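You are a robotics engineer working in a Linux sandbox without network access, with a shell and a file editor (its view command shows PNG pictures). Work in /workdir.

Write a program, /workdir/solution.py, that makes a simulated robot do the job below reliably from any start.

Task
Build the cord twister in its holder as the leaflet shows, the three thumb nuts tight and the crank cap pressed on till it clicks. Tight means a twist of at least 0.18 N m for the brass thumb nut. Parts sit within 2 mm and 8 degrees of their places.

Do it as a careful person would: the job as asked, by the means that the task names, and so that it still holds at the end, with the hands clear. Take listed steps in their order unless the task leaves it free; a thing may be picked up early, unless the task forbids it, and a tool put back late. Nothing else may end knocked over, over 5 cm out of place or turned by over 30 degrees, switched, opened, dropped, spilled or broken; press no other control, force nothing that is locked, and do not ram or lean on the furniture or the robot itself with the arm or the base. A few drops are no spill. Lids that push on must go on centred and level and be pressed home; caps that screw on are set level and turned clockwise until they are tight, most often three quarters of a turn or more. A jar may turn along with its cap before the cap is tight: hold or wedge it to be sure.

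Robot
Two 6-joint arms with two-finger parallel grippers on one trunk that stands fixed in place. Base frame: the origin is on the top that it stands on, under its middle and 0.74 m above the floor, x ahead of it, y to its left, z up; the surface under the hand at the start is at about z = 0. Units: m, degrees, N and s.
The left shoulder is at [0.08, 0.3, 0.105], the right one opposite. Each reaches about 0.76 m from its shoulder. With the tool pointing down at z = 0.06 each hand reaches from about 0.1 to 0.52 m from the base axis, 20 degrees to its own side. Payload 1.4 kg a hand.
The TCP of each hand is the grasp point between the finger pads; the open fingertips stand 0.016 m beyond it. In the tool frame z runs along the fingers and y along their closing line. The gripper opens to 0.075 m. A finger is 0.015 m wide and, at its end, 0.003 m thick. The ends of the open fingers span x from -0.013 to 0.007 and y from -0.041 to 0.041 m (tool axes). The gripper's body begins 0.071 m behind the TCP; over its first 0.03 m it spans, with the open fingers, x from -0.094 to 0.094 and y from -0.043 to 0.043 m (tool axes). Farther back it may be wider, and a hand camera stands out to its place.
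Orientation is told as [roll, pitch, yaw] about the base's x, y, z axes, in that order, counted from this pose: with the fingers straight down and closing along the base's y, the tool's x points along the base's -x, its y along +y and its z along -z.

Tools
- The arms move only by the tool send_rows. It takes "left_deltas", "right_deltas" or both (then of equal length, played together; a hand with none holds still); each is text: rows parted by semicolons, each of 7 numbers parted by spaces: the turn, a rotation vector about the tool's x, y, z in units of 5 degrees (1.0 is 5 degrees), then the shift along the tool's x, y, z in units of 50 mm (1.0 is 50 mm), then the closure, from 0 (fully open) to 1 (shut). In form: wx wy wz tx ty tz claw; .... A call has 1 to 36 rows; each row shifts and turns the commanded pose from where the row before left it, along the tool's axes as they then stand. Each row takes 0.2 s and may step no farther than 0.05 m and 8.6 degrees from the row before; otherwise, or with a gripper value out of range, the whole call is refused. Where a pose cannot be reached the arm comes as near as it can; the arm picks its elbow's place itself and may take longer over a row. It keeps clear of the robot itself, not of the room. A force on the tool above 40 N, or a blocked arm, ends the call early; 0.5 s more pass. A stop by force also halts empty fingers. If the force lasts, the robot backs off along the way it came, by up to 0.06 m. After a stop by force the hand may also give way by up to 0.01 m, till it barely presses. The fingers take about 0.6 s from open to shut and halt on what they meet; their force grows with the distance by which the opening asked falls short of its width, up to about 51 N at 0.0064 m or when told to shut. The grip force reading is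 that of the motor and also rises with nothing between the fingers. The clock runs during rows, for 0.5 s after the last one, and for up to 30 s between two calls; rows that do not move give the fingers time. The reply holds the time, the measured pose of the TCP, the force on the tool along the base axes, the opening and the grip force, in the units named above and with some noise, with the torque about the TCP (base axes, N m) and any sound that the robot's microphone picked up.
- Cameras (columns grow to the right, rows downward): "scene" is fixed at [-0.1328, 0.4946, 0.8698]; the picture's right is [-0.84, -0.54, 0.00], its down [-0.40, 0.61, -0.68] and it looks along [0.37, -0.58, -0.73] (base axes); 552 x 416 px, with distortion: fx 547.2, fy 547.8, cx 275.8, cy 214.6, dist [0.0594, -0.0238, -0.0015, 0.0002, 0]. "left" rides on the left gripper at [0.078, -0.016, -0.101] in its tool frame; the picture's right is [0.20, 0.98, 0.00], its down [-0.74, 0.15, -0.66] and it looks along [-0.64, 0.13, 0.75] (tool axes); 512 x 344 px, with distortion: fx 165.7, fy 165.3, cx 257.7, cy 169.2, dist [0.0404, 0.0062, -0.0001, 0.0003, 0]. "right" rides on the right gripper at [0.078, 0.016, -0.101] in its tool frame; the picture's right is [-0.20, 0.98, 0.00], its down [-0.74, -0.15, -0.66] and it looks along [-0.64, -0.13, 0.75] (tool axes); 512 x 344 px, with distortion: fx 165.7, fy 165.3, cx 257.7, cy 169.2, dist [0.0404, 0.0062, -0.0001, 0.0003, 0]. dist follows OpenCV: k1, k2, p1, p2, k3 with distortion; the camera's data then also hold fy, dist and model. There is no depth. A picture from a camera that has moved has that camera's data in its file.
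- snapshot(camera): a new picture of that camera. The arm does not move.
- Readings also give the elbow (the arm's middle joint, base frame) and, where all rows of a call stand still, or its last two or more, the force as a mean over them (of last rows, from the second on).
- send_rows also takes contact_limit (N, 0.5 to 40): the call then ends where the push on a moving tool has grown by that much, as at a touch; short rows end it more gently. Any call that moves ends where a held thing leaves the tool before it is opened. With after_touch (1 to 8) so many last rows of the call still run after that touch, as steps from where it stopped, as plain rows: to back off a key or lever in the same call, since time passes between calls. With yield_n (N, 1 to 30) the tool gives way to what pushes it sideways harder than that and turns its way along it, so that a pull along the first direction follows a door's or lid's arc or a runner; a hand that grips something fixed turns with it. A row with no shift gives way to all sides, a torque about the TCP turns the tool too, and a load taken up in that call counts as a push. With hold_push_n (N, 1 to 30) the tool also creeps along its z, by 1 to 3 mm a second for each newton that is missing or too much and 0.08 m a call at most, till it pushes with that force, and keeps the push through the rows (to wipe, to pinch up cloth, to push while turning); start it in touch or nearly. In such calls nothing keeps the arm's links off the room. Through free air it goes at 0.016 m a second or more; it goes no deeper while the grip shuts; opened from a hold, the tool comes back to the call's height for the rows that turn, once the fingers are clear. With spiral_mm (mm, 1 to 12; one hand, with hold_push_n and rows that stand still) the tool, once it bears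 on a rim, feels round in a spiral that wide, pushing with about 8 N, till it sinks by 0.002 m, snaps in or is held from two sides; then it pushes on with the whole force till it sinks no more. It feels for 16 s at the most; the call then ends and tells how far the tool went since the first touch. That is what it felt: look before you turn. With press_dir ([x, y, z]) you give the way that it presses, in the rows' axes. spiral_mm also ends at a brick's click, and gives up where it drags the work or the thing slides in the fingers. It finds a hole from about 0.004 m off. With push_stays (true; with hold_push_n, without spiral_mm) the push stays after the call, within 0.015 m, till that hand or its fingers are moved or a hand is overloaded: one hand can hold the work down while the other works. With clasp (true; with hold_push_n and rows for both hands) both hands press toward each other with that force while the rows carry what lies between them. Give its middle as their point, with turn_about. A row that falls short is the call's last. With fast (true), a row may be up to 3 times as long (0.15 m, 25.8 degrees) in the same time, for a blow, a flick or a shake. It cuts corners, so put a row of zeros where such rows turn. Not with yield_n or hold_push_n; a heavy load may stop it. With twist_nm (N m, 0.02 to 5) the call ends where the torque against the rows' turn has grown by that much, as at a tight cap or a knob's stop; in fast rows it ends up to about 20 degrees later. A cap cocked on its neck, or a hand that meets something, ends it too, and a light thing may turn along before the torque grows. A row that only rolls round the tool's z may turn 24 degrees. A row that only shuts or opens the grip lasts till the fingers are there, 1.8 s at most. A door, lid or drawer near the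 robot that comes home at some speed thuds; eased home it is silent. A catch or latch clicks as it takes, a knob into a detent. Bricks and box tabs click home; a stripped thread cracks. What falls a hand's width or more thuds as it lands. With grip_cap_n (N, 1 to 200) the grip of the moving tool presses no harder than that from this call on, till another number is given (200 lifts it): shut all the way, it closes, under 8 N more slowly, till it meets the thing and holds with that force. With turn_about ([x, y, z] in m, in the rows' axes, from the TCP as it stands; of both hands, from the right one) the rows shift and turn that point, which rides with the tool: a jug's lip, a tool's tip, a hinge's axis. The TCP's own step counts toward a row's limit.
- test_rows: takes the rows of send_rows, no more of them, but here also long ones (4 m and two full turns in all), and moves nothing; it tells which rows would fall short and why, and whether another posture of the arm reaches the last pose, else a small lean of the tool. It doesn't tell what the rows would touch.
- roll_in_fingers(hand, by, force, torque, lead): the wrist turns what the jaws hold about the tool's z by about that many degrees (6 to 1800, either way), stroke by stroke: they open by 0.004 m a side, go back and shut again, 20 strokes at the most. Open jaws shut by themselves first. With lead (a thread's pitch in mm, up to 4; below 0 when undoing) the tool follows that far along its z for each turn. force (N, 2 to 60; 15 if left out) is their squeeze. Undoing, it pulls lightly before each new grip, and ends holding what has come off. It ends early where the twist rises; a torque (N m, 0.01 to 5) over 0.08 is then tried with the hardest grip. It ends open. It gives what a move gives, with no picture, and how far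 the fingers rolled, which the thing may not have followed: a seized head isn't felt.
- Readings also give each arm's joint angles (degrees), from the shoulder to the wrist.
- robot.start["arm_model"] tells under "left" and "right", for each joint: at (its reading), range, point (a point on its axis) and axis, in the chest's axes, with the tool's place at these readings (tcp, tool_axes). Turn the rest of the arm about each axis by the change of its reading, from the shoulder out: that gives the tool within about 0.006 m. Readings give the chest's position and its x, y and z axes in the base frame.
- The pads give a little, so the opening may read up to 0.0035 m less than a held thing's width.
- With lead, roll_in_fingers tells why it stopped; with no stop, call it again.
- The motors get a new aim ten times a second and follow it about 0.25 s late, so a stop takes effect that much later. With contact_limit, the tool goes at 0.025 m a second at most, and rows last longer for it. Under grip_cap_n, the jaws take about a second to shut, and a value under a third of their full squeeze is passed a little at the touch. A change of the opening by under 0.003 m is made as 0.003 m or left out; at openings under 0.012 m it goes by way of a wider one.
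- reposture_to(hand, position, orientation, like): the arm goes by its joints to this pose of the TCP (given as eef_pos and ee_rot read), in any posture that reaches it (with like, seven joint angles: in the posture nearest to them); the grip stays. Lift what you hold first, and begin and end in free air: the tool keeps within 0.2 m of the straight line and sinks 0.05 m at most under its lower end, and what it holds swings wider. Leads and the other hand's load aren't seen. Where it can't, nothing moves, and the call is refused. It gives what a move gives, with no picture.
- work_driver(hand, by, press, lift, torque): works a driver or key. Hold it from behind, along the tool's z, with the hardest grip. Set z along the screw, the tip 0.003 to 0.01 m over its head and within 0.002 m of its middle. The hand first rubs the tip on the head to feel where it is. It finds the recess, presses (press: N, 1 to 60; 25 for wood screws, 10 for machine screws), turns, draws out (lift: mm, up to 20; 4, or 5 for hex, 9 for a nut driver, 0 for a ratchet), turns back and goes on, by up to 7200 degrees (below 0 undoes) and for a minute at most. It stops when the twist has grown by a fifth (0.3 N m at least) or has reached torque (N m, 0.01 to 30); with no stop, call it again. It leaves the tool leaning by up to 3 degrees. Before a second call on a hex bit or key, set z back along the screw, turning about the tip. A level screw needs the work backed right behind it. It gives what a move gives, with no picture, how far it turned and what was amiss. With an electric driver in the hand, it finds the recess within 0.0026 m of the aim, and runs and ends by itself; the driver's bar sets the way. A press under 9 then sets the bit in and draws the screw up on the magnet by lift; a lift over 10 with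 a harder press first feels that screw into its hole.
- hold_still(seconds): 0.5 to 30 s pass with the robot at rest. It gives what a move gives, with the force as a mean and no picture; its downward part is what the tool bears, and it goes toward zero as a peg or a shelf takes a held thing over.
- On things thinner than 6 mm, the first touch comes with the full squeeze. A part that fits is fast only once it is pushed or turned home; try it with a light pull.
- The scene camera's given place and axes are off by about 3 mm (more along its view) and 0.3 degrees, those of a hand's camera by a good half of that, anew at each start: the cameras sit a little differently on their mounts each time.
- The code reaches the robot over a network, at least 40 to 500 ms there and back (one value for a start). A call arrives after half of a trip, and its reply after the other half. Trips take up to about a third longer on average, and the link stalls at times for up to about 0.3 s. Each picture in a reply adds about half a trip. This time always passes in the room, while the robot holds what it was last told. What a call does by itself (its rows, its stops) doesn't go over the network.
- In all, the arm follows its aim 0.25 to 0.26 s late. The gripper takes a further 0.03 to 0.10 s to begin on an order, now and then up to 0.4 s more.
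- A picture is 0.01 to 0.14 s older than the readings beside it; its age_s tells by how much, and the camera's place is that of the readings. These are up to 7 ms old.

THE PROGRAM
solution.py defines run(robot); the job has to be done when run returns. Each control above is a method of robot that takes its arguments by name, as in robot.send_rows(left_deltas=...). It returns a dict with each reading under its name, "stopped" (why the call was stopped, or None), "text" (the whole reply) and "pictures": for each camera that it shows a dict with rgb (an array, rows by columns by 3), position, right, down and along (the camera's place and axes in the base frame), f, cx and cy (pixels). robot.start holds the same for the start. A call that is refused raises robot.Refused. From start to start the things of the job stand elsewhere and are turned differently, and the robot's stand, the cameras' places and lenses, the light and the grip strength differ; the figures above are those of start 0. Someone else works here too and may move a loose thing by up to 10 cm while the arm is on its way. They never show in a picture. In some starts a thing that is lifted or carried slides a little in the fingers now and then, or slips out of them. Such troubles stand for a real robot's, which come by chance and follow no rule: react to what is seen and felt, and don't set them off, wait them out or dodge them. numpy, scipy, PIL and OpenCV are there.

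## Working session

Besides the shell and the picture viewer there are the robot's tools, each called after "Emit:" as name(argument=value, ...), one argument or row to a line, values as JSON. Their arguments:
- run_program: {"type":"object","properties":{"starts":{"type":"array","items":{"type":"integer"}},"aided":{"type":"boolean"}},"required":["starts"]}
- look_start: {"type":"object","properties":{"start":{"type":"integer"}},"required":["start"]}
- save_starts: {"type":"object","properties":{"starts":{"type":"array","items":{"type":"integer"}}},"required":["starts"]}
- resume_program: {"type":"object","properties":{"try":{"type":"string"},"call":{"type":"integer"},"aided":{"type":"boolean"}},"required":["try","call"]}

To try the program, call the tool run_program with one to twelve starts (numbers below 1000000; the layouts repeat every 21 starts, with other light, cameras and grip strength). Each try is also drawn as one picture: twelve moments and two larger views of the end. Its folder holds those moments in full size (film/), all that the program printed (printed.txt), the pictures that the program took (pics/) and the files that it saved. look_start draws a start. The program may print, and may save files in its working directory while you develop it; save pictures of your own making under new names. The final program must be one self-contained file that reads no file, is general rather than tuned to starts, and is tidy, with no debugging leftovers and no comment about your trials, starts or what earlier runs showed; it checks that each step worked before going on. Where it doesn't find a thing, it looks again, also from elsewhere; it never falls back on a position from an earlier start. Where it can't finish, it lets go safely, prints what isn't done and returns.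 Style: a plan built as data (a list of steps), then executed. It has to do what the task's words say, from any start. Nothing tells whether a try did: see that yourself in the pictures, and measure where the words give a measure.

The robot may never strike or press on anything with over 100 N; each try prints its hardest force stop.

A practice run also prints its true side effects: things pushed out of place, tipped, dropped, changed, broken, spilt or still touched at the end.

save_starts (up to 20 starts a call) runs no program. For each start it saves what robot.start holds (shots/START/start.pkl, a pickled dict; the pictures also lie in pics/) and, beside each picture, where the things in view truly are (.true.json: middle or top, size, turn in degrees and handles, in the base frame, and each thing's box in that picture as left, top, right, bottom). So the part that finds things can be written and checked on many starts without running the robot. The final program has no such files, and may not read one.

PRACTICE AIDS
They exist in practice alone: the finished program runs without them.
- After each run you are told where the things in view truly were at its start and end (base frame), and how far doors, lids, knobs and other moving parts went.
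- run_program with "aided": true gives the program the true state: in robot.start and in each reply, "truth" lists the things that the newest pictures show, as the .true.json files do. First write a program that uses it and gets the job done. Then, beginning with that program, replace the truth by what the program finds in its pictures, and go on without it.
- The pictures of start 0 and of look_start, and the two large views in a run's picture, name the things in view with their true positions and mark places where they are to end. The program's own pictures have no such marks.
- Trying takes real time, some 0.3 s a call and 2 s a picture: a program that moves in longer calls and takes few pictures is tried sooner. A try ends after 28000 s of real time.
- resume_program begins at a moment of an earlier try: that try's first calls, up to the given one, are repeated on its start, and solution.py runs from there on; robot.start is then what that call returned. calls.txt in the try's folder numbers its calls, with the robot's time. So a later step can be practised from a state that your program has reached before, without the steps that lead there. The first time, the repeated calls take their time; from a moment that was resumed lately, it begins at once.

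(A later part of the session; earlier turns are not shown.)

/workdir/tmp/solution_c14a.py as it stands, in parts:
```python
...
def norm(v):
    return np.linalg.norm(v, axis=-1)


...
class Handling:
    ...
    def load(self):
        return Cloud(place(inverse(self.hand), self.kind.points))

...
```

View /workdir/runs/051_start148/film.png

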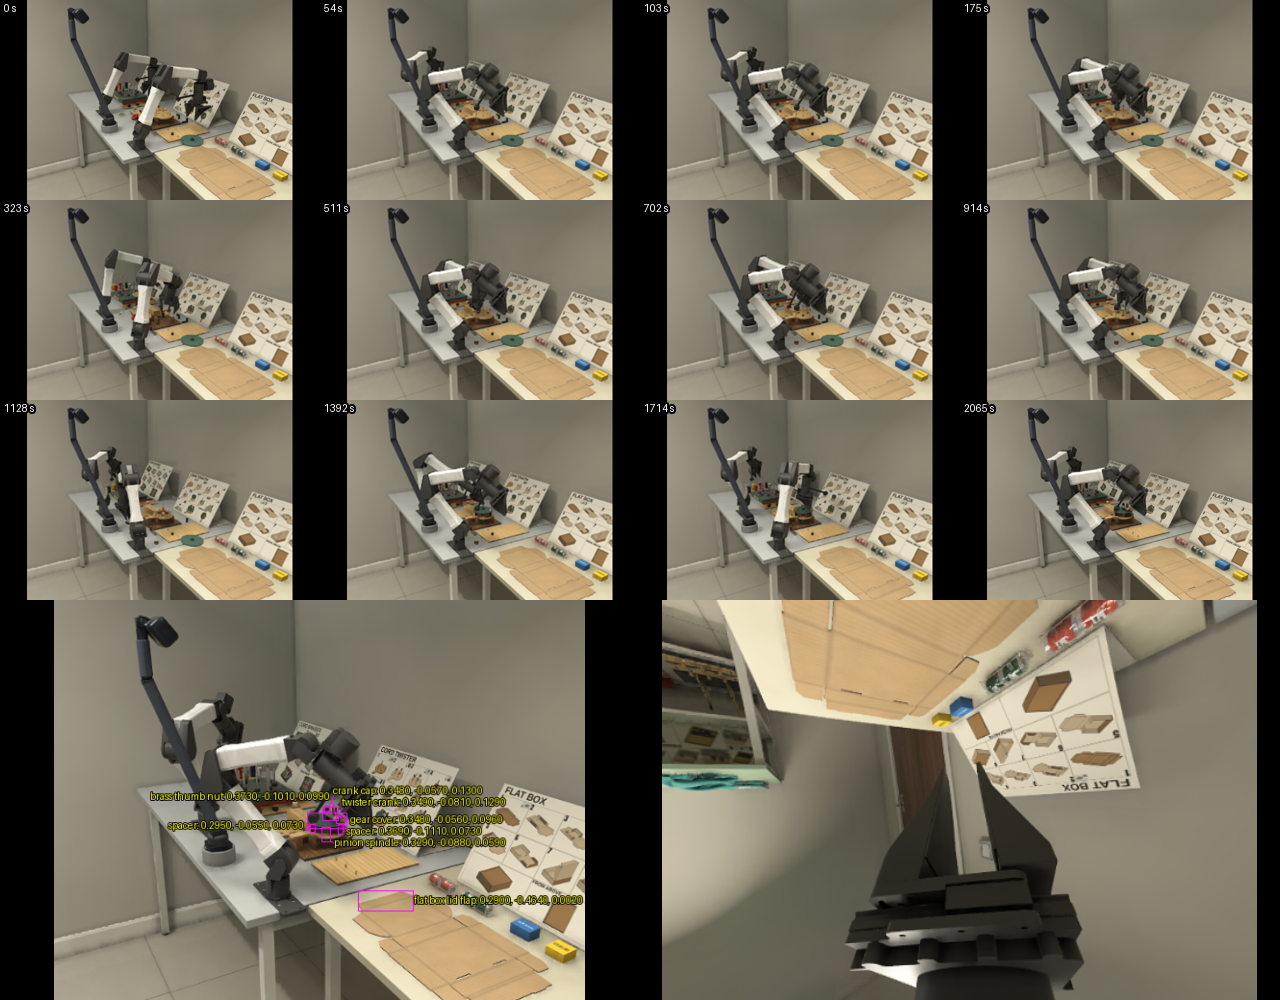

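View /workdir/runs/051_start162/film.png

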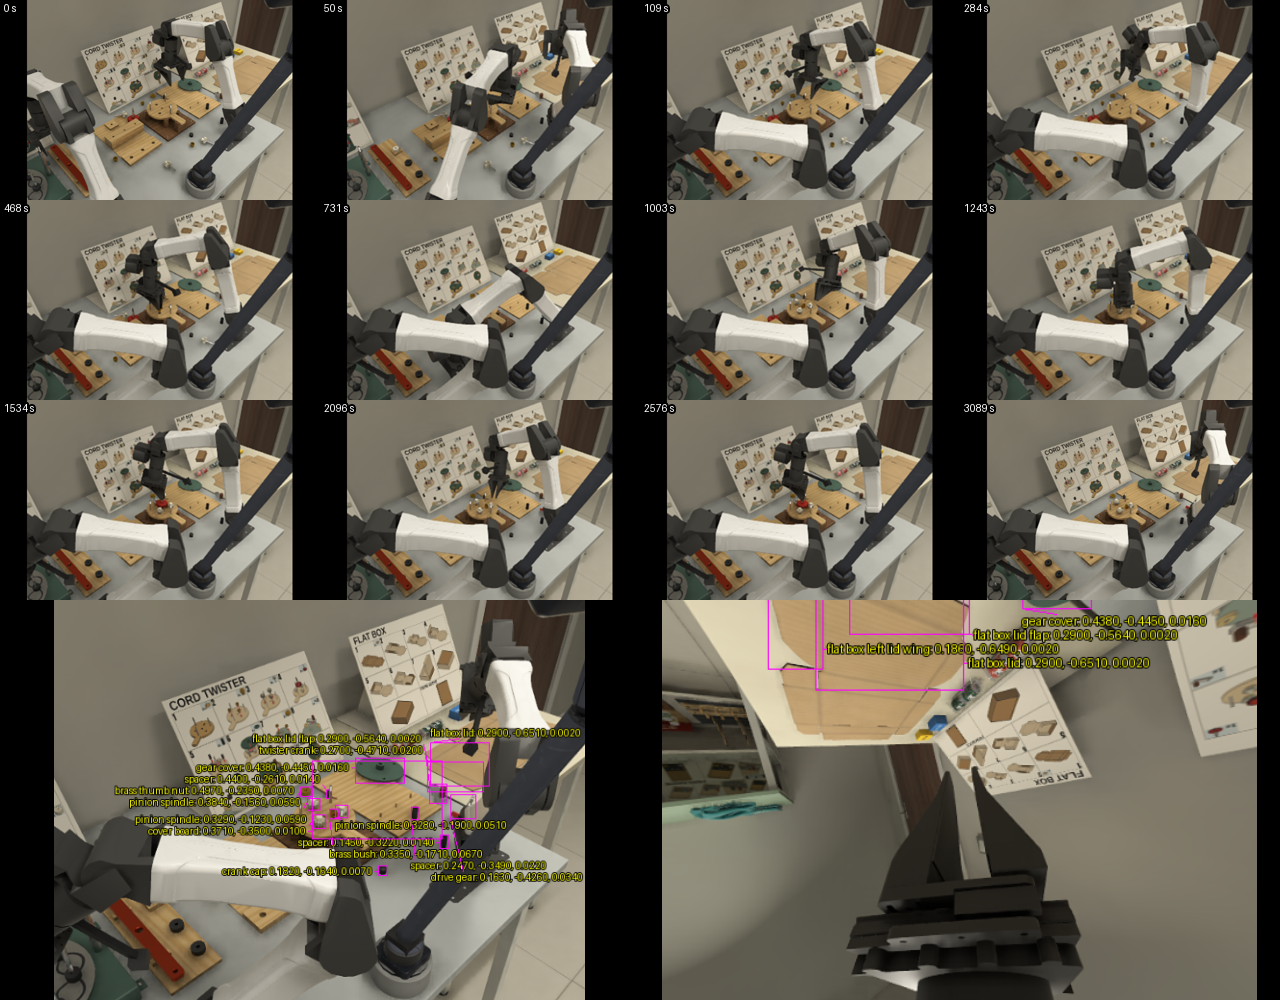

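View /workdir/runs/051_start167/film.png

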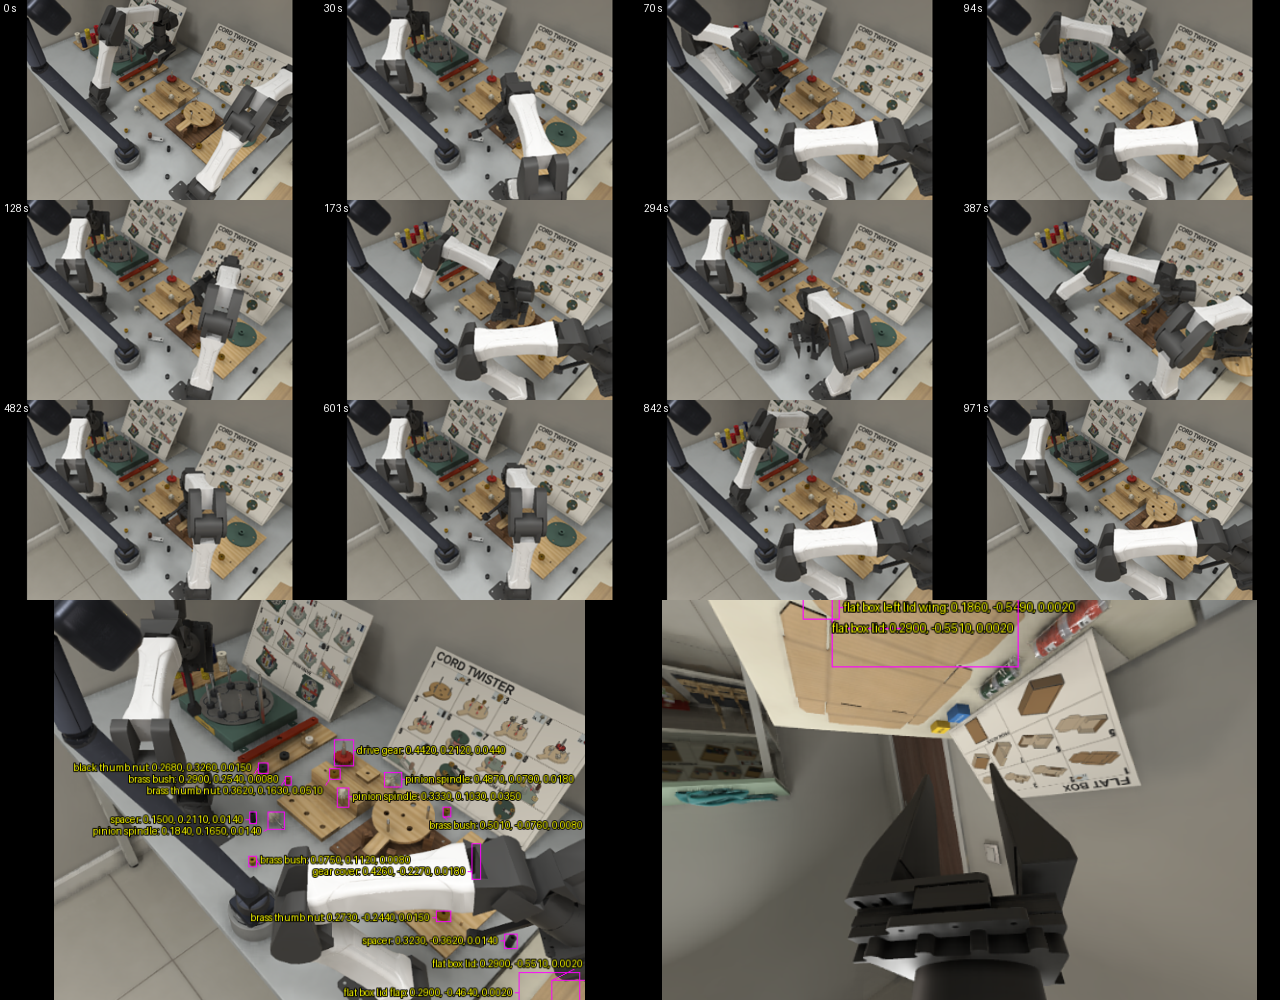

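```bash
cd /workdir; cat tmp/tail_pics.py; ls runs/051_start162/pics | wc -l; ls runs/051_start162/pics | head -5; head -c 1500 runs/051_start162/calls.txt; cat runs/051_start162/pics/$(ls runs/051_start162/pics | grep json | sed -n 50p); cat dev/full.py; cat dev/build.sh
```

```text
import glob,json,os,re,sys
import numpy as np
d=sys.argv[1]; n=int(sys.argv[2])
fs=sorted(glob.glob(d+'/pics/*.json'),key=lambda f:int(os.path.basename(f).split('_')[0]))
calls=[l.split() for l in open(d+'/calls.txt')]
snaps=[c for c in calls if c[-1]=='snapshot']
print(len(fs),len(snaps))
for f,c in list(zip(fs[::-1],snaps[::-1]))[:n][::-1]:
    j=json.load(open(f))
    print(c[0],c[1],os.path.basename(f),np.round(j['position'],3),np.round(j['along'],2))
1780
000_left.json
000_left.png
000_right.json
000_right.png
000_scene.json
1 2.6 s send_rows
2 5.2 s send_rows
3 8.4 s send_rows
4 8.4 s snapshot
5 10.7 s send_rows
6 10.7 s snapshot
7 12.9 s send_rows
8 13.0 s snapshot
9 16.6 s send_rows
10 16.7 s snapshot
11 18.7 s send_rows
12 18.7 s snapshot
13 24.0 s send_rows
14 24.1 s snapshot
15 26.5 s send_rows
16 26.5 s snapshot
17 31.2 s send_rows
18 31.2 s snapshot
19 34.2 s send_rows
20 34.3 s snapshot
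21 36.1 s send_rows
22 36.1 s snapshot
23 37.9 s send_rows
24 38.0 s snapshot
25 40.4 s send_rows
26 40.5 s snapshot
27 42.2 s send_rows
28 42.3 s snapshot
29 44.1 s send_rows
30 50.1 s send_rows
31 50.1 s snapshot
32 55.2 s send_rows
33 55.2 s snapshot
34 58.4 s send_rows
35 58.5 s snapshot
36 60.9 s send_rows
37 60.9 s snapshot
38 64.9 s send_rows
39 65.0 s snapshot
40 67.0 s send_rows
41 67.0 s snapshot
42 69.4 s send_rows
43 69.5 s snapshot
44 71.5 s send_rows
45 71.5 s snapshot
46 73.3 s send_rows
47 73.4 s snapshot
48 75.4 s send_rows
49 75.4 s snapshot
50 78.0 s send_rows
51 78.1 s snapshot
52 84.3 s send_rows
53 91.7 s send_rows
54 91.8 s snapshot
55 94.9 s send_rows
56 94.9 s snapshot
57 101.7 s send_rows
58 101.7 s snapshot
59 109.3 s send_rows
60 109.4 s snapshot
61 114.2 s send_rows
62 114.3 s snapshot
63 117.4 s send_rows
64 124.1 s send_rows
65 124.1 s snapshot
66 128.7 s send_rows
67 128.8 s snapshot
68 132.6 s send_rows
69 132.7 s snapshot
70 140.8 s send_rows
71 141.6 s send_rows
72 141.6 s snapshot
73 147.2 s send_rows
74 147.2 s snapshot
75 181.0 s send_rows
76 181.1 s snapshot
77 188.2{"position": [0.2667, -0.1939, 0.2098], "right": [-0.3857, 0.9224, 0.0212], "down": [0.6151, 0.24, 0.751], "along": [0.6877, 0.3027, -0.66], "f": 165.7, "cx": 257.7, "cy": 169.2, "fy": 165.3, "dist": [0.0404, 0.0062, -0.0001, 0.0003, 0], "model": "radial", "age_s": 0.045}"dev harness: runs the plan with logs and saved states"
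import sys;sys.path.insert(0,'/workdir/dev')
from off2 import *
import io,functools,resource
np.set_printoptions(precision=1,suppress=True,linewidth=250)
KN={k.name:k for k in KINDS+(PADDLE,RACK,TRAY)}
class P(pickle.Pickler):
    def persistent_id(s,o):
        if isinstance(o,Kind): return o.name
        if isinstance(o,Rec): return 'robot'
        if isinstance(o,Seat): return 'seat%d'%[x is o for x in SEATS+(PADDLE_SEAT,)].index(True)
def save(o,path): P(open(path,'wb')).dump(o)
def restore(path,r=None):
    class U(pickle.Unpickler):
        def persistent_load(s,n): return r if n=='robot' else (SEATS+(PADDLE_SEAT,))[int(n[4:])] if n.startswith('seat') else KN[n]
    return U(open(path,'rb')).load()
def slim(j,path,**more):
    V=j.views; j.views=[]; save(dict(job=j,**more),path); j.views=V
sn=lambda k:k.name.split()[-1] if k is not PINION and k is not DRIVE else k.name.split()[0]
ln=lambda T:np.degrees(np.arccos(-T[2,2]))
G={}
class Stop(Exception): pass
def loc(p): return np.rint(place(inverse(G['job'].origin),p)/MM).astype(int)
def nearest_truth(kind,F):
    j,r=G['job'],G['r']; M=true_frame(j.origin); c=place(F,(kind.points.min(0)+kind.points.max(0))/2)
    T=[t for t in r.truth or [] if KIND.get(t['name'],PADDLE if 'paddle' in t['name'] and 'holder' not in t['name'] else None) is kind and 'centre' in t]
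    if not T: return ''
    t=min(T,key=lambda t:norm(place(M,t['centre'])-c)); return 'T%s t%s'%((c-place(M,t['centre']))/MM,t.get('tilt'))
def desc(p): return '%s%s t%d s%.2f'%(sn(p.kind),loc(p.heart),tilt_of(p.frame)/DEG,p.score)
def hook(cls,name,after=None,before=None):
    f=getattr(cls,name)
    @functools.wraps(f)
    def g(s,*a,**k):
        x=before(s,*a,**k) if before else None; t=time.process_time(); o=f(s,*a,**k)
        if after: after(s,o,x,time.process_time()-t,*a,**k)
        return o
    setattr(cls,name,g)
def install(r):
    log=r.log; G['r']=r; G['pics']=[]; G['overlap']=[0]
    hook(Bench,'look',lambda s,v,x,t,a:(setattr(v,'call',r.n),setattr(v,'truth',r.truth),G['pics'].append({k:y for k,y in v.__dict__.items() if k not in('rgb','arm','open')}|dict(side=a.side,opening=a.opening,held=a.held and a.held.kind.name)),G.__setitem__('view',v)))
    hook(Bench,'inspect',lambda s,o,x,t,p,*a,**k:log('inspect',x,'->',o and desc(o),o and nearest_truth(o.kind,o.frame),'%.0fs'%t),lambda s,p,*a:desc(p))
    hook(Bench,'search',lambda s,o,x,t,V:log('search',len(V),'%.0fs'%t,'new',[desc(p) for p in s.loose() if p not in x],'missing',[sn(k) for k in s.missing()]),lambda s,V:list(s.parts))
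    def mv(m): return m and '%s %s c%.1f g%s o%d %s leans %d %d to %s t%d'%(desc(m.part),m.arm.side,m.cost,m.grip.width,m.opening/MM,np.rint(inverse(m.hand)[:3,3]/MM),ln(m.start@m.hand),ln(m.goal@m.hand),loc(m.goal[:3,3]),tilt_of(m.goal)/DEG)
    hook(Planner,'towards',lambda s,o,x,t,*a:log('PLAN',mv(o[0]) or 'NONE '+desc(s.part),'direct' if o[1] else 'relay','%.0fs'%t))
    hook(Job,'grasp_cost',lambda s,o,x,t,p,*a,**k:o>4 and log('cost',desc(p),len(a),bool(k),'%.1f'%o))
    hook(Planner,'shove',lambda s,o,x,t:log('SHOVE',desc(s.part),o and (o[0].side,o[2]/MM),'%.0fs'%t))
    hook(Job,'locate_paddle',lambda s,o,x,t:log('PADDLE',s.paddle.seated,difference(s.paddle.frame,x)/U6,[(t['centre'],t['yaw'],t['tilt']) for t in r.truth or [] if t['name']=='twister paddle'],'%.0fs'%t),lambda s:s.origin)
    hook(Handling,'hold_aside',lambda s,o,x,t:log('aside',s.arm.side,loc(s.part.heart),nearest_truth(s.kind,s.frame)))
    co=sol.colour_overlap
    def co2(*a): G['overlap']=o=co(*a); return o
    sol.colour_overlap=co2
    hook(Handling,'grasp',lambda s,o,x,t:log('grasp ov%.2f open%.1f f%.0f'%(G['overlap'][0],s.arm.opening/MM,s.arm.reply[s.arm.side+'_finger_force']),difference(s.frame,s.move.start)[:3]/MM))
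    def meas(s,o,x,t):
        log('measure',rot6(s.arm.tool).T@difference(s.frame,shifted(s.arm.tool,s.offset)@inverse(x))/U6,'sd',np.sqrt(np.diag(s.doubt)),'off',s.offset/MM,nearest_truth(s.kind,s.frame),'%.0fs'%t); G['shots'].append(label(draw(o,s.kind,s.frame,size=max(.05,2.4*s.kind.size),out=200),r.n))
    hook(Handling,'measure',meas,lambda s:s.hand)
    hook(Handling,'miss',lambda s,o,x,t,look=True:look and log('  miss',o,nearest_truth(s.kind,s.frame)))
    hook(Handling,'stir',lambda s,o,x,t,*a:log('  stir',np.array(a),s.miss(False)))
    hook(Handling,'sweep',lambda s,o,x,t,a,b,*c,**k:log('  sweep %d %d'%(a/DEG,b/DEG),'%.1f'%(s.spin/DEG),s.miss(False),'tw',s.arm.twist,'op%.1f'%(s.arm.opening/MM)))
    g0=Handling.gripping
    @contextlib.contextmanager
    def g1(s,sq):
        n=r.n
        with g0(s,sq):
            m=(inverse(s.move.hand)@s.hand)[:3,3]/MM; k=r.n-n; yield
            log('  regrip x%d'%k,m,'end %.0f'%(s.spin/DEG),s.miss(False),'tw',s.arm.twist,'op%.1f'%(s.arm.opening/MM))
    Handling.gripping=g1
    hook(Job,'filled',lambda s,o,x,t,seat:x is seat and log('FILLED',o,'ov%.2f'%G['overlap'][0],G['fit'][1],(G['fit'][0]-seat.frames(s.origin)[0])[:3,3]/MM),lambda s,seat:s.last_try[0])
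    fe=sol.fit_edges
    def fe2(*a): G['fit']=o=fe(*a); return o
    sol.fit_edges=fe2
    hook(Handling,'tighten',lambda s,o,x,t,st:log('  tighten',o,'turns%.1f'%s.part.turns,'%.0f'%(s.spin/DEG),[c[3].get(s.arm.side+'_ft_torque',[0]*3)[2] for c in r.calls[x:]]),lambda s,*a:len(r.calls))
    def conf(s):
        try:
            if G.get('poke') and G['poke'].random()<.2 and s.part.turns==0: s.hand=inverse(s.goal)@shifted(s.arm.tool,s.offset); s.sight(); raise Trouble('poked')
            f0(s)
        finally: log('confirm ov%.2f'%G['overlap'][0],nearest_truth(s.kind,s.goal)); G['shots'].append(label(draw(G['view'],s.kind,s.goal,size=max(.05,2.4*s.kind.size),out=200),r.n))
    f0=Handling.confirm; Handling.confirm=conf
    hook(Handling,'lay_down',lambda s,o,x,t:log('laid',desc(s.part),s.part.inspected,nearest_truth(s.kind,s.part.frame)))
    hook(Job,'bring_home',None,lambda s,seat:(slim(s,'h%d.pkl'%r.n,step=G['step'],call=r.n),log('HOME h%d'%r.n)))
    tp=sol.tooth_phase
    def tp2(k,*a): o=tp(k,*a); log('  phase',sn(k),'%.1f %.2f'%(o[0]/DEG,o[1])); return o
    sol.tooth_phase=tp2
    oe=sol.open_end
    def oe2(*a): o=oe(*a); log('  open_end %.2f'%o); return o
    sol.open_end=oe2
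    def tr(*a):
        log('TROUBLE',*a); G['troubles']=G.get('troubles',0)+1
        if G['troubles']>G.get('most',12): raise Stop('too many troubles')
    sol.print=tr
    def late(s,*a,**k):
        if r.t>G.get('tmax',1e9): raise Stop('too late')
    hook(Arm,'play',None,late)
    G['shots']=[]
def label(im,n): cv2.putText(im,str(n),(2,14),0,.5,(255,0,255),1); return im
def rot6(T): return np.kron(np.eye(2),T[:3,:3])
def pic(run,call,job=None):
    "a View of a run's picture"
    L=pickle.load(open(run+'/pics.pkl','rb')); k=[d['call'] for d in L].index(call); d=L[k]; v=View.__new__(View); v.__dict__.update(d)
    files=sorted(glob.glob(run+'/pics/*.png'),key=lambda f:int(os.path.basename(f).split('_')[0]))
    v.rgb=np.ascontiguousarray(cv2.imread(files[k-len(L)])[...,::-1]); v.open=np.ones(v.rgb.shape[:2],bool)
    job=job or restore(run+'/last.pkl')['job']; v.arm=[a for a in job.arms if a.side==d['side']][0]; p=v.pose; v.pose=v.arm.mount
    cover_up(v,[skin(c,10) for c,_ in hand_pieces(d['opening'],v.arm.sign)[:-2]],4); v.pose=p; return v
def runner(state=None,upto=99,first=None,extra=None,skip=(),tmax=1e9,poke=False):
    states=state
    def run(robot):
        G['tmax']=tmax; G['poke']=poke and np.random.default_rng(); G['most']=20
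        r=Rec(robot); install(r); k0=0; home=False
        state=states[min(states,key=lambda t:abs(t-robot.start['t']))] if isinstance(states,dict) else states
        if state:
            D=restore('/workdir/runs/'+state,r); job=D['job']; job.__dict__.setdefault('last_try',(None,None)); k0=D['step']; r.n=D['call']; home=os.path.basename(state)[0]=='h'
            if k0==1: job.views=[thaw(d,sol,{a.side:a for a in job.arms}) for d in pickle.load(open('/workdir/runs/'+os.path.dirname(state)+'/views.pkl','rb'))]
        else: job=Job(r)
        G['job']=job; ok=False
        try:
            if first: first(job,r)
            for k,step in list(enumerate(PLAN))[k0:upto]:
                G['step']=k
                if any(w in step.name for w in skip): continue
                if home:
                    home=False
                    try: job.bring_home(step.seat or PADDLE_SEAT); continue
                    except Trouble as e: r.log('TROUBLE',e)
                r.log('STEP s%d'%k,step.name,'cpu%d'%time.process_time()); slim(job,'s%d.pkl'%k,step=k,call=r.n)
                if k==1: pickle.dump([freeze(v) for v in job.views],open('views.pkl','wb'))
                if G.get('poke') and step.action is Job.fit and G['poke'].random()<.2 and step.seat.kind is not CAP: job.last_try=step.seat,step.seat.frames(job.origin)[0]; r.log('EMPTY')
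                carry_out(job,step)
            ok=True
            if extra: extra(job,r)
        except Exception as e: r.log('FAILED',traceback.format_exc()[-700:] if not isinstance(e,(Unfinished,Stop)) else e)
        slim(job,'last.pkl',step=G.get('step',0)+ok,call=r.n); pickle.dump(G['pics'],open('pics.pkl','wb')); pickle.dump(r.calls,open('calls.pkl','wb'))
        if G['shots']: sheet(G['shots'],8,'shots.png')
        r.log('END',ok,'cpu%d'%time.process_time(),'rss%d'%(resource.getrusage(0).ru_maxrss/1e3)); print('ok' if ok else 'FAILED at %s'%PLAN[G.get('step',0)].name)
    return run
cd /workdir; cat src/*.py > solution.py; python -m pyflakes solution.py 2>/dev/null; python -c "import ast;ast.parse(open('/workdir/solution.py').read())"; wc solution.py
```

```bash
cd /workdir; cat src/e_arm.py src/g_paddle.py src/d_shapes.py | head -470
```

```text
# ---------------------------------------------------------------- moving an arm

class Trouble(Exception):
    """Something went otherwise than planned; the step may be tried again."""


class Unfinished(Exception):
    """The job cannot go on."""


ROW_SHIFT, ROW_TURN = 0.05, 5 * DEG
STIFFNESS = np.array([80.0, 80, 80, 10, 10, 10])


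def between(a, b, shift=0.01, angle=4 * DEG):
    """Poses on the straight way from a to b, without a."""
    step = difference(b, a)
    count = max(1, math.ceil(norm(step[:3]) / shift), math.ceil(norm(step[3:]) / angle))
    return np.array([nudged(a, step * (k + 1) / count) for k in range(count)])


def joint_steps(a, b, angle=3 * DEG):
    return np.linspace(a, b, 2 + int(np.abs(b - a).max() / angle))[1:]


class Arm(Body):
    """An arm's readings, the pose it was last told to take, and its basic moves."""

    def __init__(self, robot, side):
        super().__init__(side, robot.start)
        self.limits[2, 0] = 25 * DEG
        self.robot, self.claw, self.trim, self.held = robot, 0.0, np.zeros(3), None
        self.random, self.clicked, self.balked = np.random.default_rng(1), False, None
        self.parked = np.radians((-45 * self.sign, -40, 118, 50, 0, 0))
        upper_arm = (chain(self.parked)[1][:2] + self.foot) * (1, -1, 1)
        self.hull = np.concatenate([skin(corners, 35) for corners, _ in hand_pieces(0.03, self.sign)[-4:]])
        feet = [block(WORLD, (48, 70), (y - 69, y + 69), (0, 56), 34) for y in (300, -300)] + [post(WORLD, 59, (0, 128), self.foot[:2] / MM)]
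        self.barred = np.array([*feet, rod(*upper_arm, 80), post(WORLD, 85, (0, 140), upper_arm[0, :2] / MM)])
        self.note(robot.start)
        self.command = self.read

    def note(self, reply):
        self.read = self.read_pose(reply)
        self.q = self.told_joints(self.read)
        self.opening = reply[self.side + "_opening"]
        self.twist = reply[self.side + "_ft_torque"][2]
        self.reply = self.listen(reply)

    def listen(self, reply):
        self.clicked |= bool(re.search("heard.*(snap|click)", reply.get("text", "")))
        return reply

    @property
    def tool(self):
        return self.true_pose(self.q)

    def play(self, steps, **options):
        """Sends poses, in the terms of the readings, and finger openings as rows. Gives why it stopped early, if it did."""
        rows, poses = [], []
        for step in steps:
            if np.isscalar(step):
                self.claw, step = 1 - min(step, OPEN) / OPEN, self.command
            for told in between(self.command, step, 0.048, (25 if options.get("fast") else 8.4) * DEG):
                way, self.command = inverse(self.command) @ told, told
                poses.append(told)
                rows.append(" ".join(f"{value:.5f}" for value in (*turn_vector(way[:3, :3]) / ROW_TURN, *way[:3, 3] / ROW_SHIFT, self.claw)))
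        for first in range(0, len(rows), 36):
            try:
                self.note(self.robot.send_rows(**{self.side + "_deltas": ";".join(rows[first:first + 36])}, **options))
            except self.robot.Refused as refusal:
                raise Unfinished(f"a move was refused: {refusal}") from None
            barred = re.search(r"row (\d+): the arm would meet", self.reply["text"])
            self.balked = self.told_joints(poses[first + int(barred[1]) - 1]) if barred else None
            if self.reply["stopped"] or "out of reach" in self.reply["text"]:
                self.command = self.read
                return self.reply["stopped"] or "out of reach"
        return None

    def move(self, steps, **options):
        stopped = self.play(steps, **options)
        if stopped:
            raise Trouble(f"the {self.side} arm was {stopped.split(';')[0]}")

    def follow(self, corners, solids=None, load=None, rest=0):
        """Moves through joint positions, the slower the nearer things are, since the arm cuts corners."""
        told = [self.command]
        for a, b in zip([self.told_joints(self.command), *corners], corners):
            q = joint_steps(a, b, 0.25 * DEG)
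            room = np.full(len(q), Cloud.FAR) if solids is None else np.repeat(self.clearance(q[::8], solids, load=load), 8)
            paces = np.maximum(ndimage.minimum_filter1d(room, 33) / Cloud.FAR, 0.55) ** 2
            fine = self.told_pose(q)
            for here, beyond, pace in zip(fine, fine[1:], paces):
                step = difference(beyond, told[-1])
                if norm(step[:3]) > 0.042 * pace or norm(step[3:]) > 8 * DEG * math.sqrt(pace):
                    told.append(here)
            told.append(fine[-1])
        self.move(told[1:] + told[-1:] * rest)
        self.trim = np.zeros(3)

    def travel(self, goal, solids, load=None, rest=0):
        self.follow(self.route(goal, solids, load), solids, load, rest)

    def aim(self, tool, push=(0, 0, 0), point=(0, 0, 0)):
        """The pose to ask for so that the soft joints rest at a true pose while a point of the tool pushes.

        At the end of the arm's reach the tool leans outward about that point.
        """
        tool = shifted(tool, self.trim)
        outward = np.cross(unit((tool[:3, 3] - self.foot) * (1, 1, 0)), UP)
        for lean in np.arange(0, 16) * DEG:
            q = self.joints(turned_about(tool, place(tool, point), lean * outward))
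            points, axes, told = joint_axes(q)
            q = q + dot(axes, np.cross(place(told, point) - points, push)) / STIFFNESS
            q[4:] = np.clip(q[4:], *self.limits[4:].T)
            if self.slack(q) >= 0:
                return self.told_pose(q)
        raise Trouble(f"out of the {self.side} arm's reach")

    def glide(self, tool, stride=8 * MM, rest=0, **load):
        """Moves straight to a true pose."""
        goal = self.aim(tool, **load)
        self.move([*between(self.command, goal, stride), *[goal] * rest])

    def settle(self, tool, within=0.8 * MM, point=(0, 0, 0), tries=3):
        """Moves to a true pose and makes up for the joints' friction until a point of the tool is there."""
        self.glide(tool, rest=1)
        for _ in range(tries):
            miss = place(tool, point) - place(self.tool, point)
            if norm(miss) < within:
                break
            self.trim = self.trim + 0.7 * miss
            self.glide(tool)

    def set_jaws(self, opening, **options):
        self.play([opening], **options)

    def look(self):
        view = View(self.listen(self.robot.snapshot(camera=self.side))["pictures"][self.side], self)
        view.q, view.pose = self.q, self.mount
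        cover_up(view, [skin(corners, 10) for corners, _ in hand_pieces(self.opening, self.sign)[:-2]], 4)
        view.pose = self.camera(self.q)
        return view

    def solids(self):
        """The arm with the room that the robot keeps around it."""
        tool, (shoulder, elbow, pitch, cross) = self.true_chain(self.q)
        solids = np.array(hand_solids(tool, self.opening, self.sign) + [rod(shoulder, elbow, 50), rod(elbow, pitch, 50), rod(pitch, cross, 45)])
        solids[:, 14:] += 20 * MM
        return list(solids)

    def clearance(self, q, solids, opening=None, load=None):
        """The room around the arm, its hand and a load (a cloud in the tool frame) at joint positions."""
        q = np.reshape(q, (-1, 6))
        tool, centres = self.true_chain(q)
        hand = hand_cloud(round((self.opening if opening is None else opening) / MM), self.sign)
        solids = np.r_[np.reshape(solids, (-1, 16)), self.barred]
        shares = np.linspace(0, 1, 7)[:, None]
        links = np.concatenate([centres[:, k, None] * (1 - shares) + centres[:, k + 1, None] * shares for k in (1, 2)], 1)
        own = segment_gap(place(tool, self.hull), centres[:, 0], centres[:, 1]) - 0.036
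        room = [hand.clearance(tool, solids), signed_distance(solids, links).min((1, 2), initial=1) - 0.045, own.min(1, initial=1)]
        return np.min(room + ([load.clearance(tool, solids)] if load else []), 0)

    def effort(self, q, start=None):
        return norm((q - (self.q if start is None else start)) * (1.5, 1.5, 1.5, 1, 1, 0.6))

    def route(self, goal, solids, load=None):
        """Joint positions to pass on a clear way to a goal: straight if possible, else lifted or round about."""
        if self.slack(goal) < 0:
            raise Trouble(f"out of the {self.side} arm's reach")
        ends = np.array([self.q, goal])
        end_room, end_slack = self.clearance(ends, solids, load=load), self.slack(ends).min()

        def clear(q):
            wanted = np.minimum(margin, (end_room - MM + 2.5 * margin * self.effort(q[:, None], ends)).min(1))
            allowed = self.balked is None or self.effort(q, self.balked) >= 0.95 * np.minimum(self.effort(ends, self.balked).min(), 0.3)
            return allowed & (self.clearance(q, solids, load=load) >= wanted) & (self.slack(q) > min(end_slack - DEG, DEG))

        lift = np.array([0, -1, 0, 0, 0, 0]) * DEG
        raised = self.joints(shifted(self.true_pose(ends)[:, None], np.array([[20], [45], [80]]) * MM * UP))
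        eased = np.clip(ends, self.limits[:, 0] + 2 * DEG, self.limits[:, 1] - 2 * DEG)
        lifted = np.concatenate([*raised, *(eased[:, None] + np.array([[6], [13], [22], [35]]) * lift)])
        for count, margin in ((0, 26 * MM), (50, 22 * MM), (50, 14 * MM), (200, 9 * MM)):
            draw = self.random.uniform(0, 1, (2, count, 1))
            stops = np.r_[lifted, ends[0] + (ends[1] - ends[0]) * draw[0] + 45 * lift * draw[1] + self.random.normal(0, 16 * DEG, (count, 6))]
            stops = stops[self.slack(stops) > DEG]
            stops = np.r_[ends, stops[clear(stops)]]
            costs, known = self.effort(stops[:, None], stops) ** (1 + count / 300) + 0.1, set()
            for _ in range(30 + count):
                before, way = sparse.csgraph.dijkstra(costs, indices=1, return_predecessors=True)[1], [0]
                while before[way[-1]] >= 0:
                    way.append(before[way[-1]])
                for a, b in set(zip(way, way[1:])) - known:
                    q = joint_steps(stops[a], stops[b], 2 * DEG)
                    if not all(clear(q[k::3]).all() for k in range(min(3, len(q)))):
                        costs[a, b] = costs[b, a] = 0
                        break
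                    known.add((a, b))
                else:
                    if len(way) > 1:
                        return stops[way[1:]]
                    break
        raise Trouble(f"no clear way for the {self.side} arm")

    def viewpoints(self, target, distances, elevations, count=4000):
        """Reachable joint positions from which the camera shows a point, clear of the fingers; and the eyes."""
        draw = self.random.uniform
        back = (axis_turn(2, draw(0, 2 * math.pi, count)) @ axis_turn(1, math.pi / 2 - np.radians(draw(*elevations, count))))
        off_middle = axis_turn(0, np.radians(draw(-30, -17, count))) @ axis_turn(1, np.radians(draw(-15, 15, count)))
        rotation = back @ TOOL_DOWN @ axis_turn(2, draw(0, 2 * math.pi, count)) @ off_middle
        eyes = target + back[:, :, 2] * draw(*distances, (count, 1))
        q = self.joints(pose(rotation, eyes) @ inverse(self.mount))
        reached = self.slack(q) > 4 * DEG
        return q[reached], eyes[reached]


# ---------------------------------------------------------------- the paddle and its holder

DECK, DECK_RADIUS = 59, 68
BUSH_HOLES = 36 * heading(np.radians([0, 120, -120]))[:, :2]
STUDS = 52 * heading(np.radians([60, -60, 180]))[:, :2]
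RACK_SPOTS = np.array([(15, 167, 44), (15, 222, 44)])
TABLE = block(WORLD, (-200, 900), (-900, 900), (-100, 0))
LEAFLET = pose(axis_turn(1, 29 * DEG), (0.18, 0, 0))
DECK_HOLES = [(at, 6) for at in BUSH_HOLES] + [((0, 0), 4.2)]


def mosaic(views, grid, channel):
    """The mean of a colour measure over the views that show each point of a grid."""
    total, count = np.zeros(grid.shape[:-1]), np.zeros(grid.shape[:-1])
    for view in views:
        pixels = view.project(grid)
        weight = view.shows(pixels) * (view.local(grid)[..., 2] > 0) / norm(grid - view.eye) ** 4
        total += weight * channel(sample(view.rgb, pixels))
        count += weight
    return (total / np.maximum(count, 1e-9)).astype(np.float32)


def find_paddle(views, lowest=DECK - 18, askew=28):
    """The paddle's frame, found as a light wooden disc with holes; and how well it matches."""
    step = 3 * MM
    patch = level_grid((-27 * step, 27.5 * step), (-27 * step, 27.5 * step), step) / MM
    best = -1, None
    for height in np.arange(lowest, DECK + 19, 6) * MM:
        grid = level_grid((0.14, 0.56), (-0.5, 0.3), step, height) if askew < 90 else level_grid((0, 0.65), (-0.65, 0.5), step, height)
        wood = mosaic(views, grid, lambda image: image[..., 0] - image[..., 2])
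        for yaw in np.radians(np.arange(-askew, askew + 1, 4)):
            at = (patch @ axis_turn(2, yaw))[..., :2]
            light = np.maximum(np.clip((DECK_RADIUS - norm(at)) / 4 + 0.5, 0, 1), (at[..., 0] < 0) & (np.abs(at[..., 1]) < 15))
            holes = sum(np.clip((radius - norm(at - middle)) / 4 + 0.5, 0, 1) for middle, radius in DECK_HOLES)
            match = cv2.matchTemplate(wood, (light - 2 * holes).astype(np.float32), cv2.TM_CCOEFF_NORMED)
            i, j = np.unravel_index(match.argmax(), match.shape)
            if match[i, j] > best[0]:
                best = match[i, j], flat_pose(*grid[i + 27, j + 27, :2], yaw, height - DECK * MM)
    return best[1], best[0]


def holder_solids(frame):
    legs = [block(frame @ flat_pose(0, 0, angle), (58, 79), (-9.5, 9.5), (10, 56)) for angle in np.radians([60, -60, 150, -150])]
    return legs + [block(frame, (-125, 90), (-85, 85), (0, 10)), block(frame, (-122, -100), (-26, 26), (10, DECK))]


def find_leaflet(views, frame):
    """How far to the left of the holder the leaflet's middle stands (mm), by the two dark prints in its lowest row."""
    across, up = np.meshgrid(np.arange(-400, 400, 4), np.arange(48, 84, 6), indexing="ij")
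    white = mosaic(views, place(frame @ LEAFLET, np.stack([0 * up, across, up], -1) * MM), lambda image: image.min(-1)).mean(1)
    along = np.arange(-200, 201, 4)
    prints = (np.abs(along + 125) < 22) | (np.abs(along - 17) < 40)
    return across[np.correlate(white, prints.mean() - prints).argmax() + len(along) // 2, 0]


def room_solids(frame, leaflet=0):
    """The robot's own stand, the leaflets and the neighbouring kits."""
    leaflets = frame @ LEAFLET
    feet = [solid for y in (300, -300) for solid in (post(WORLD, 48, (0, 140), (60, y)), block(WORLD, (22, 98), (y - 102, y + 102), (0, 8)))]
    return feet + [post(WORLD, 42, (0, 900)), post(WORLD, 65, (0, 50)),
                   block(leaflets, (0, 100), (leaflet - 222, leaflet + 222), (0, 400)), block(leaflets, (0, 100), (410, 900), (0, 400)),
                   block(frame, (-120, 160), (360, 460), (0, 8)), block(frame, (-120, 160), (367, 455), (0, 30)),
                   block(frame, (-110, 165), (476, 900), (0, 60)), block(frame, (-100, 150), (500, 900), (0, 170)),
                   block(frame, (-130, 300), (-900, -375), (0, 35)), block(frame, (170, 300), (-900, -400), (0, 400))]


def paddle_edges(frame):
    """Points and tangents of the edges of the paddle's top; the wood lies to their left."""
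    rim = circle(DECK_RADIUS * MM, 90, (0, 0, DECK * MM))
    pieces = [[column[rim[0][:, 0] > -64 * MM] for column in rim]]
    for at, radius in DECK_HOLES:
        points, tangents = circle(radius * MM, 16, np.array([*at, DECK - 0.3]) * MM)
        pieces.append((points, -tangents))
    for side in (1, -1):
        pieces.append(polyline(np.array([(-72, 15 * side, DECK), (-112, 15 * side, DECK)])[::side] * MM, 5 * MM))
    points, tangents = joined(pieces)
    return place(frame, points), tangents @ frame[:3, :3].T


def paddle_equations(view, frame, solids, tolerance):
    """Equations for a nudge of the view that puts the paddle's edges where the picture shows them."""
    points, tangents = paddle_edges(frame)
    seen = in_sight(solids, view.eye, points) & (view.local(points)[:, 2] > 0.03) & (norm(points - view.eye) < 0.36)
    seen &= view.shows(view.project(points))
    rows, misses, _ = edge_equations(view, points[seen], tangents[seen], tolerance, darkening)
    return np.c_[-rows, np.cross(rows, points[seen] - view.eye)], misses


# ---------------------------------------------------------------- keeping clear of things

WORLD = np.eye(4)


def block(frame, x, y, z, radius=0):
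    """A solid given by its ranges (mm) in a frame, grown sideways by a radius."""
    ranges = np.array([x, y, z], float) * MM
    back = inverse(frame @ pose(position=ranges.mean(1)))
    return np.concatenate([back[:3].ravel(), np.ptp(ranges, axis=1) / 2, [radius * MM]])


def post(frame, radius, z, at=(0, 0)):
    return block(frame, [at[0]] * 2, [at[1]] * 2, z, radius)


def rod(a, b, radius):
    return post(pose(shortest_turn(UP, b - a), a), radius, (-radius / 2, norm(b - a) / MM + radius / 2))


def solid_depth(solids, local):
    x, y, z = (np.abs(local[k]) - solids[..., 12 + k] for k in range(3))
    side = np.sqrt(np.maximum(x, 0) ** 2 + np.maximum(y, 0) ** 2) + np.minimum(np.maximum(x, y), 0) - solids[..., 15]
    return np.sqrt(np.maximum(side, 0) ** 2 + np.maximum(z, 0) ** 2) + np.minimum(np.maximum(side, z), 0)


def signed_distance(solids, points):
    """Distances of points (..., 3) from each of the solids; negative inside."""
    solids, points = np.reshape(solids, (-1, 16)).astype(np.float32), np.asarray(points, np.float32)
    flat = points.reshape(-1, 3)
    local = [flat @ solids[:, 4 * k:4 * k + 3].T + solids[:, 4 * k + 3] for k in range(3)]
    return solid_depth(solids, local).reshape(points.shape[:-1] + (len(solids),))


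class Cloud:
    """Points on a moving body, each with the room that it wants around it."""

    FAR = 0.03

    def __init__(self, points, pads=0.0):
        rows = np.c_[points, np.broadcast_to(pads, len(points))]
        rows = np.resize(rows, (32 * -(-len(rows) // 32), 4))
        rows = rows[spatial.cKDTree(rows[:, :3], leafsize=4).indices].reshape(32, -1, 4).astype(np.float32)
        self.points, self.pads = rows[..., :3], rows[..., 3]
        nearest = norm(self.points - self.points.mean(1, keepdims=True)).argmin(1)
        self.middles = self.points[np.arange(32), nearest]
        self.radii = (norm(self.points - self.middles[:, None]) + self.pads).max(1)

    def clearance(self, poses, solids):
        """The least distance to the solids at each pose, up to FAR."""
        poses, solids = np.reshape(poses, (-1, 4, 4)).astype(np.float32), np.reshape(solids, (-1, 16)).astype(np.float32)
        least = np.full(len(poses), self.FAR)
        for first in range(0, len(poses), 64):
            some = poses[first:first + 64]
            rough = signed_distance(solids, place(some, self.middles))
            bound = rough.min((1, 2), initial=self.FAR)
            which, group, solid = np.nonzero(rough - self.radii[:, None] < bound[:, None, None])
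            frames = solids[solid, :12].reshape(-1, 3, 4) @ some[which]
            local = frames[..., :3] @ self.points[group].transpose(0, 2, 1) + frames[..., 3:]
            fine = solid_depth(solids[solid, None], local.transpose(1, 0, 2)) - self.pads[group]
            np.minimum.at(least, first + which, fine.min(1, initial=self.FAR))
        return least


def frustum(first, second):
    """Corners (2, 2, 2, 3) between two level rectangles, each given as z, x range and y range in mm."""
    return np.array([[[(x, y, z) for y in ys] for x in xs] for z, xs, ys in (first, second)], float) * MM


def skin(corners, spacing):
    """Points on the faces of a frustum."""
    counts = [2 + int(norm(np.diff(corners, axis=k)).max() / (spacing * MM)) for k in range(3)]
    blends = [np.linspace((1, 0), (0, 1), count) for count in counts]
    points = np.einsum("ia,jb,kc,abcx->ijkx", *blends, corners)
    outer = np.ones(counts, bool)
    outer[1:-1, 1:-1, 1:-1] = False
    return points[outer]


FINGER = ((16, -6.5, 7.5, 2.5), (7, -12.5, 8, 3.5), (-10, -28, 8, 6.5), (-31, -47, 8, 15),
          (-42, -63, 8.5, 19), (-53, -92, 9, 24), (-70, -96, 9, 26))
OPEN = 0.075


def hand_pieces(opening, sign):
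    """The hand as frustums in the tool frame, each with its sampling step (mm)."""
    half, pieces = opening / 2 / MM, []
    for side in (1, -1):
        levels = [(z, (back, front), (side * half, side * (half + thick))) for z, back, front, thick in FINGER]
        pieces += [(frustum(a, b), step) for a, b, step in zip(levels, levels[1:], (4, 4, 6, 8, 12, 14))]
    for x, y, z in (((-98, 12), (-46, 46), (-92, -60)), ((-76, -12), (-32, 32), (-205, -92)),
                    ((58, 96), (16 * sign - 20, 16 * sign + 20), (-124, -84)), ((-12, 70), (-12, 20), (-135, -100))):
        pieces.append((frustum((z[0], x, y), (z[1], x, y)), 16))
    return pieces


@functools.lru_cache(maxsize=None)
def hand_cloud(opening_mm, sign):
    skins = [(skin(corners, step), (step - 4) * 0.4 * MM) for corners, step in hand_pieces(opening_mm * MM, sign)]
    return Cloud(*joined([(points, np.full(len(points), pad)) for points, pad in skins]))


def cover_up(view, outlines, margin):
    """Marks the pixels behind convex point sets as showing nothing of the table."""
    mask = np.zeros(view.open.shape, np.uint8)
    for points in outlines:
        ahead = points[view.local(points)[:, 2] > 0.012]
        if len(ahead) > 2:
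            cv2.fillConvexPoly(mask, cv2.convexHull(np.rint(view.project(ahead)).astype(np.int32)), 1)
    view.open &= cv2.dilate(mask, np.ones((2 * margin + 1,) * 2, np.uint8)) == 0


def first_hits(solids, eye, points):
    """Where the sight lines to points first enter each solid: 0 at the eye, 1 at the point, else infinite."""
    solids = np.reshape(solids, (-1, 16))
    frames, radius = solids[:, :12].reshape(-1, 3, 4), solids[:, 15]
    start = frames[:, :, :3] @ eye + frames[:, :, 3]
    way = ((points - eye) @ frames[:, :, :3].reshape(-1, 3).T).reshape(len(points), len(solids), 3) + 1e-12
    spread = (solids[:, 12:15] + radius[:, None] * (1, 1, 0)) / np.abs(way)
    enter, leave = (-start / way - spread).max(-1), (-start / way + spread).min(-1)
    square = dot(way[..., :2], way[..., :2])
    middle = -dot(start[:, :2], way[..., :2]) / square
    outer = norm(solids[:, 12:14]) + radius
    half = np.sqrt(np.maximum(middle ** 2 - (dot(start[:, :2], start[:, :2]) - outer ** 2) / square, 0))
    enter, leave = np.maximum(enter, middle - half), np.minimum(leave, middle + half)
    return np.where((enter < leave) & (enter > 0), enter, np.inf)


def in_sight(solids, eye, points, depth=0.3 * MM):
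    """Whether no solid lies more than a small depth before the points."""
    return (1 - first_hits(solids, eye, points).min(1, initial=np.inf)) * norm(points - eye) < depth


def hand_solids(tool, opening, sign):
    ranges = [np.stack([corners.min((0, 1, 2)), corners.max((0, 1, 2))], 1) for corners, _ in hand_pieces(opening, sign)]
    return [block(tool, *(sides / MM)) for sides in ranges]


def segment_gap(points, a, b):
    """Distances of points (n, k, 3) from segments (n, 3)."""
    way, offset = (b - a)[:, None], points - a[:, None]
    return norm(offset - way * np.clip(dot(offset, way) / dot(way, way), 0, 1)[..., None])


def carried(solids, frames):
    """Solids of a body, carried to one or many poses."""
    moved = solids[:, :12].reshape(-1, 3, 4) @ inverse(frames)[..., None, :, :]
    moved = moved.reshape(moved.shape[:-2] + (12,))
    return np.concatenate([moved, np.broadcast_to(solids[:, 12:], moved.shape[:-1] + (4,))], -1)
```

```bash
cd /workdir; cat > tmp/crops.py <<'E'
import glob,json,os,re,sys,cv2
import numpy as np
def pics(d):
    fs=sorted(glob.glob(d+'/pics/*.json'),key=lambda f:int(os.path.basename(f).split('_')[0]))
    calls=[l.split() for l in open(d+'/calls.txt')]
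    snaps=[c for c in calls if c[-1]=='snapshot']
    return [(int(c[0]),float(c[1]),f[:-5]+'.png',json.load(open(f))) for f,c in list(zip(fs[::-1],snaps[::-1]))[::-1]]
def crop(p,pt,size,out):
    n,t,f,j=p; v=np.array(pt)-j['position']; z=v@j['along']
    if z<.03: return None
    x,y=v@j['right']/z,v@j['down']/z; k=1+.04*(x*x+y*y); u,w=j['cx']+j['f']*x*k,j['cy']+j['f']*y*k
    if not(0<u<512 and 0<w<344): return None
    im=cv2.imread(f); s=out/(size*j['f']/z)
    im=cv2.warpAffine(im,np.array([[s,0,out/2-s*u],[0,s,out/2-s*w]]),(out,out),flags=cv2.INTER_CUBIC)
    im=(255*(im/255.)**.8).astype(np.uint8)
    cv2.putText(im,'%d %ds'%(n,t),(2,12),0,.42,(255,0,255),1); return im
def sheet(ims,c,path):
    ims=ims+[0*ims[0]]*(-len(ims)%c); cv2.imwrite(path,np.vstack([np.hstack(ims[k:k+c]) for k in range(0,len(ims),c)]))
if __name__=='__main__':
    d=sys.argv[1]; pt=eval(sys.argv[2]); size=float(sys.argv[3]); t0,t1=eval(sys.argv[4]); near=float(sys.argv[5]); out=int(sys.argv[6]); most=int(sys.argv[7])
    P=[p for p in pics(d) if t0<=p[1]<=t1 and np.linalg.norm(np.array(pt)-p[3]['position'])<near]
    ims=[i for i in (crop(p,pt,size,out) for p in P) if i is not None]; print(len(ims))
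    if len(ims)>most: ims=[ims[int(k)] for k in np.linspace(0,len(ims)-1,most)]
    sheet(ims,1500//out,sys.argv[8])
E
python3 tmp/crops.py runs/051_start162 "(0.331,-0.18,0.065)" 0.12 "(250,1150)" 0.2 166 72 tmp/a.png
```

```text
139
```

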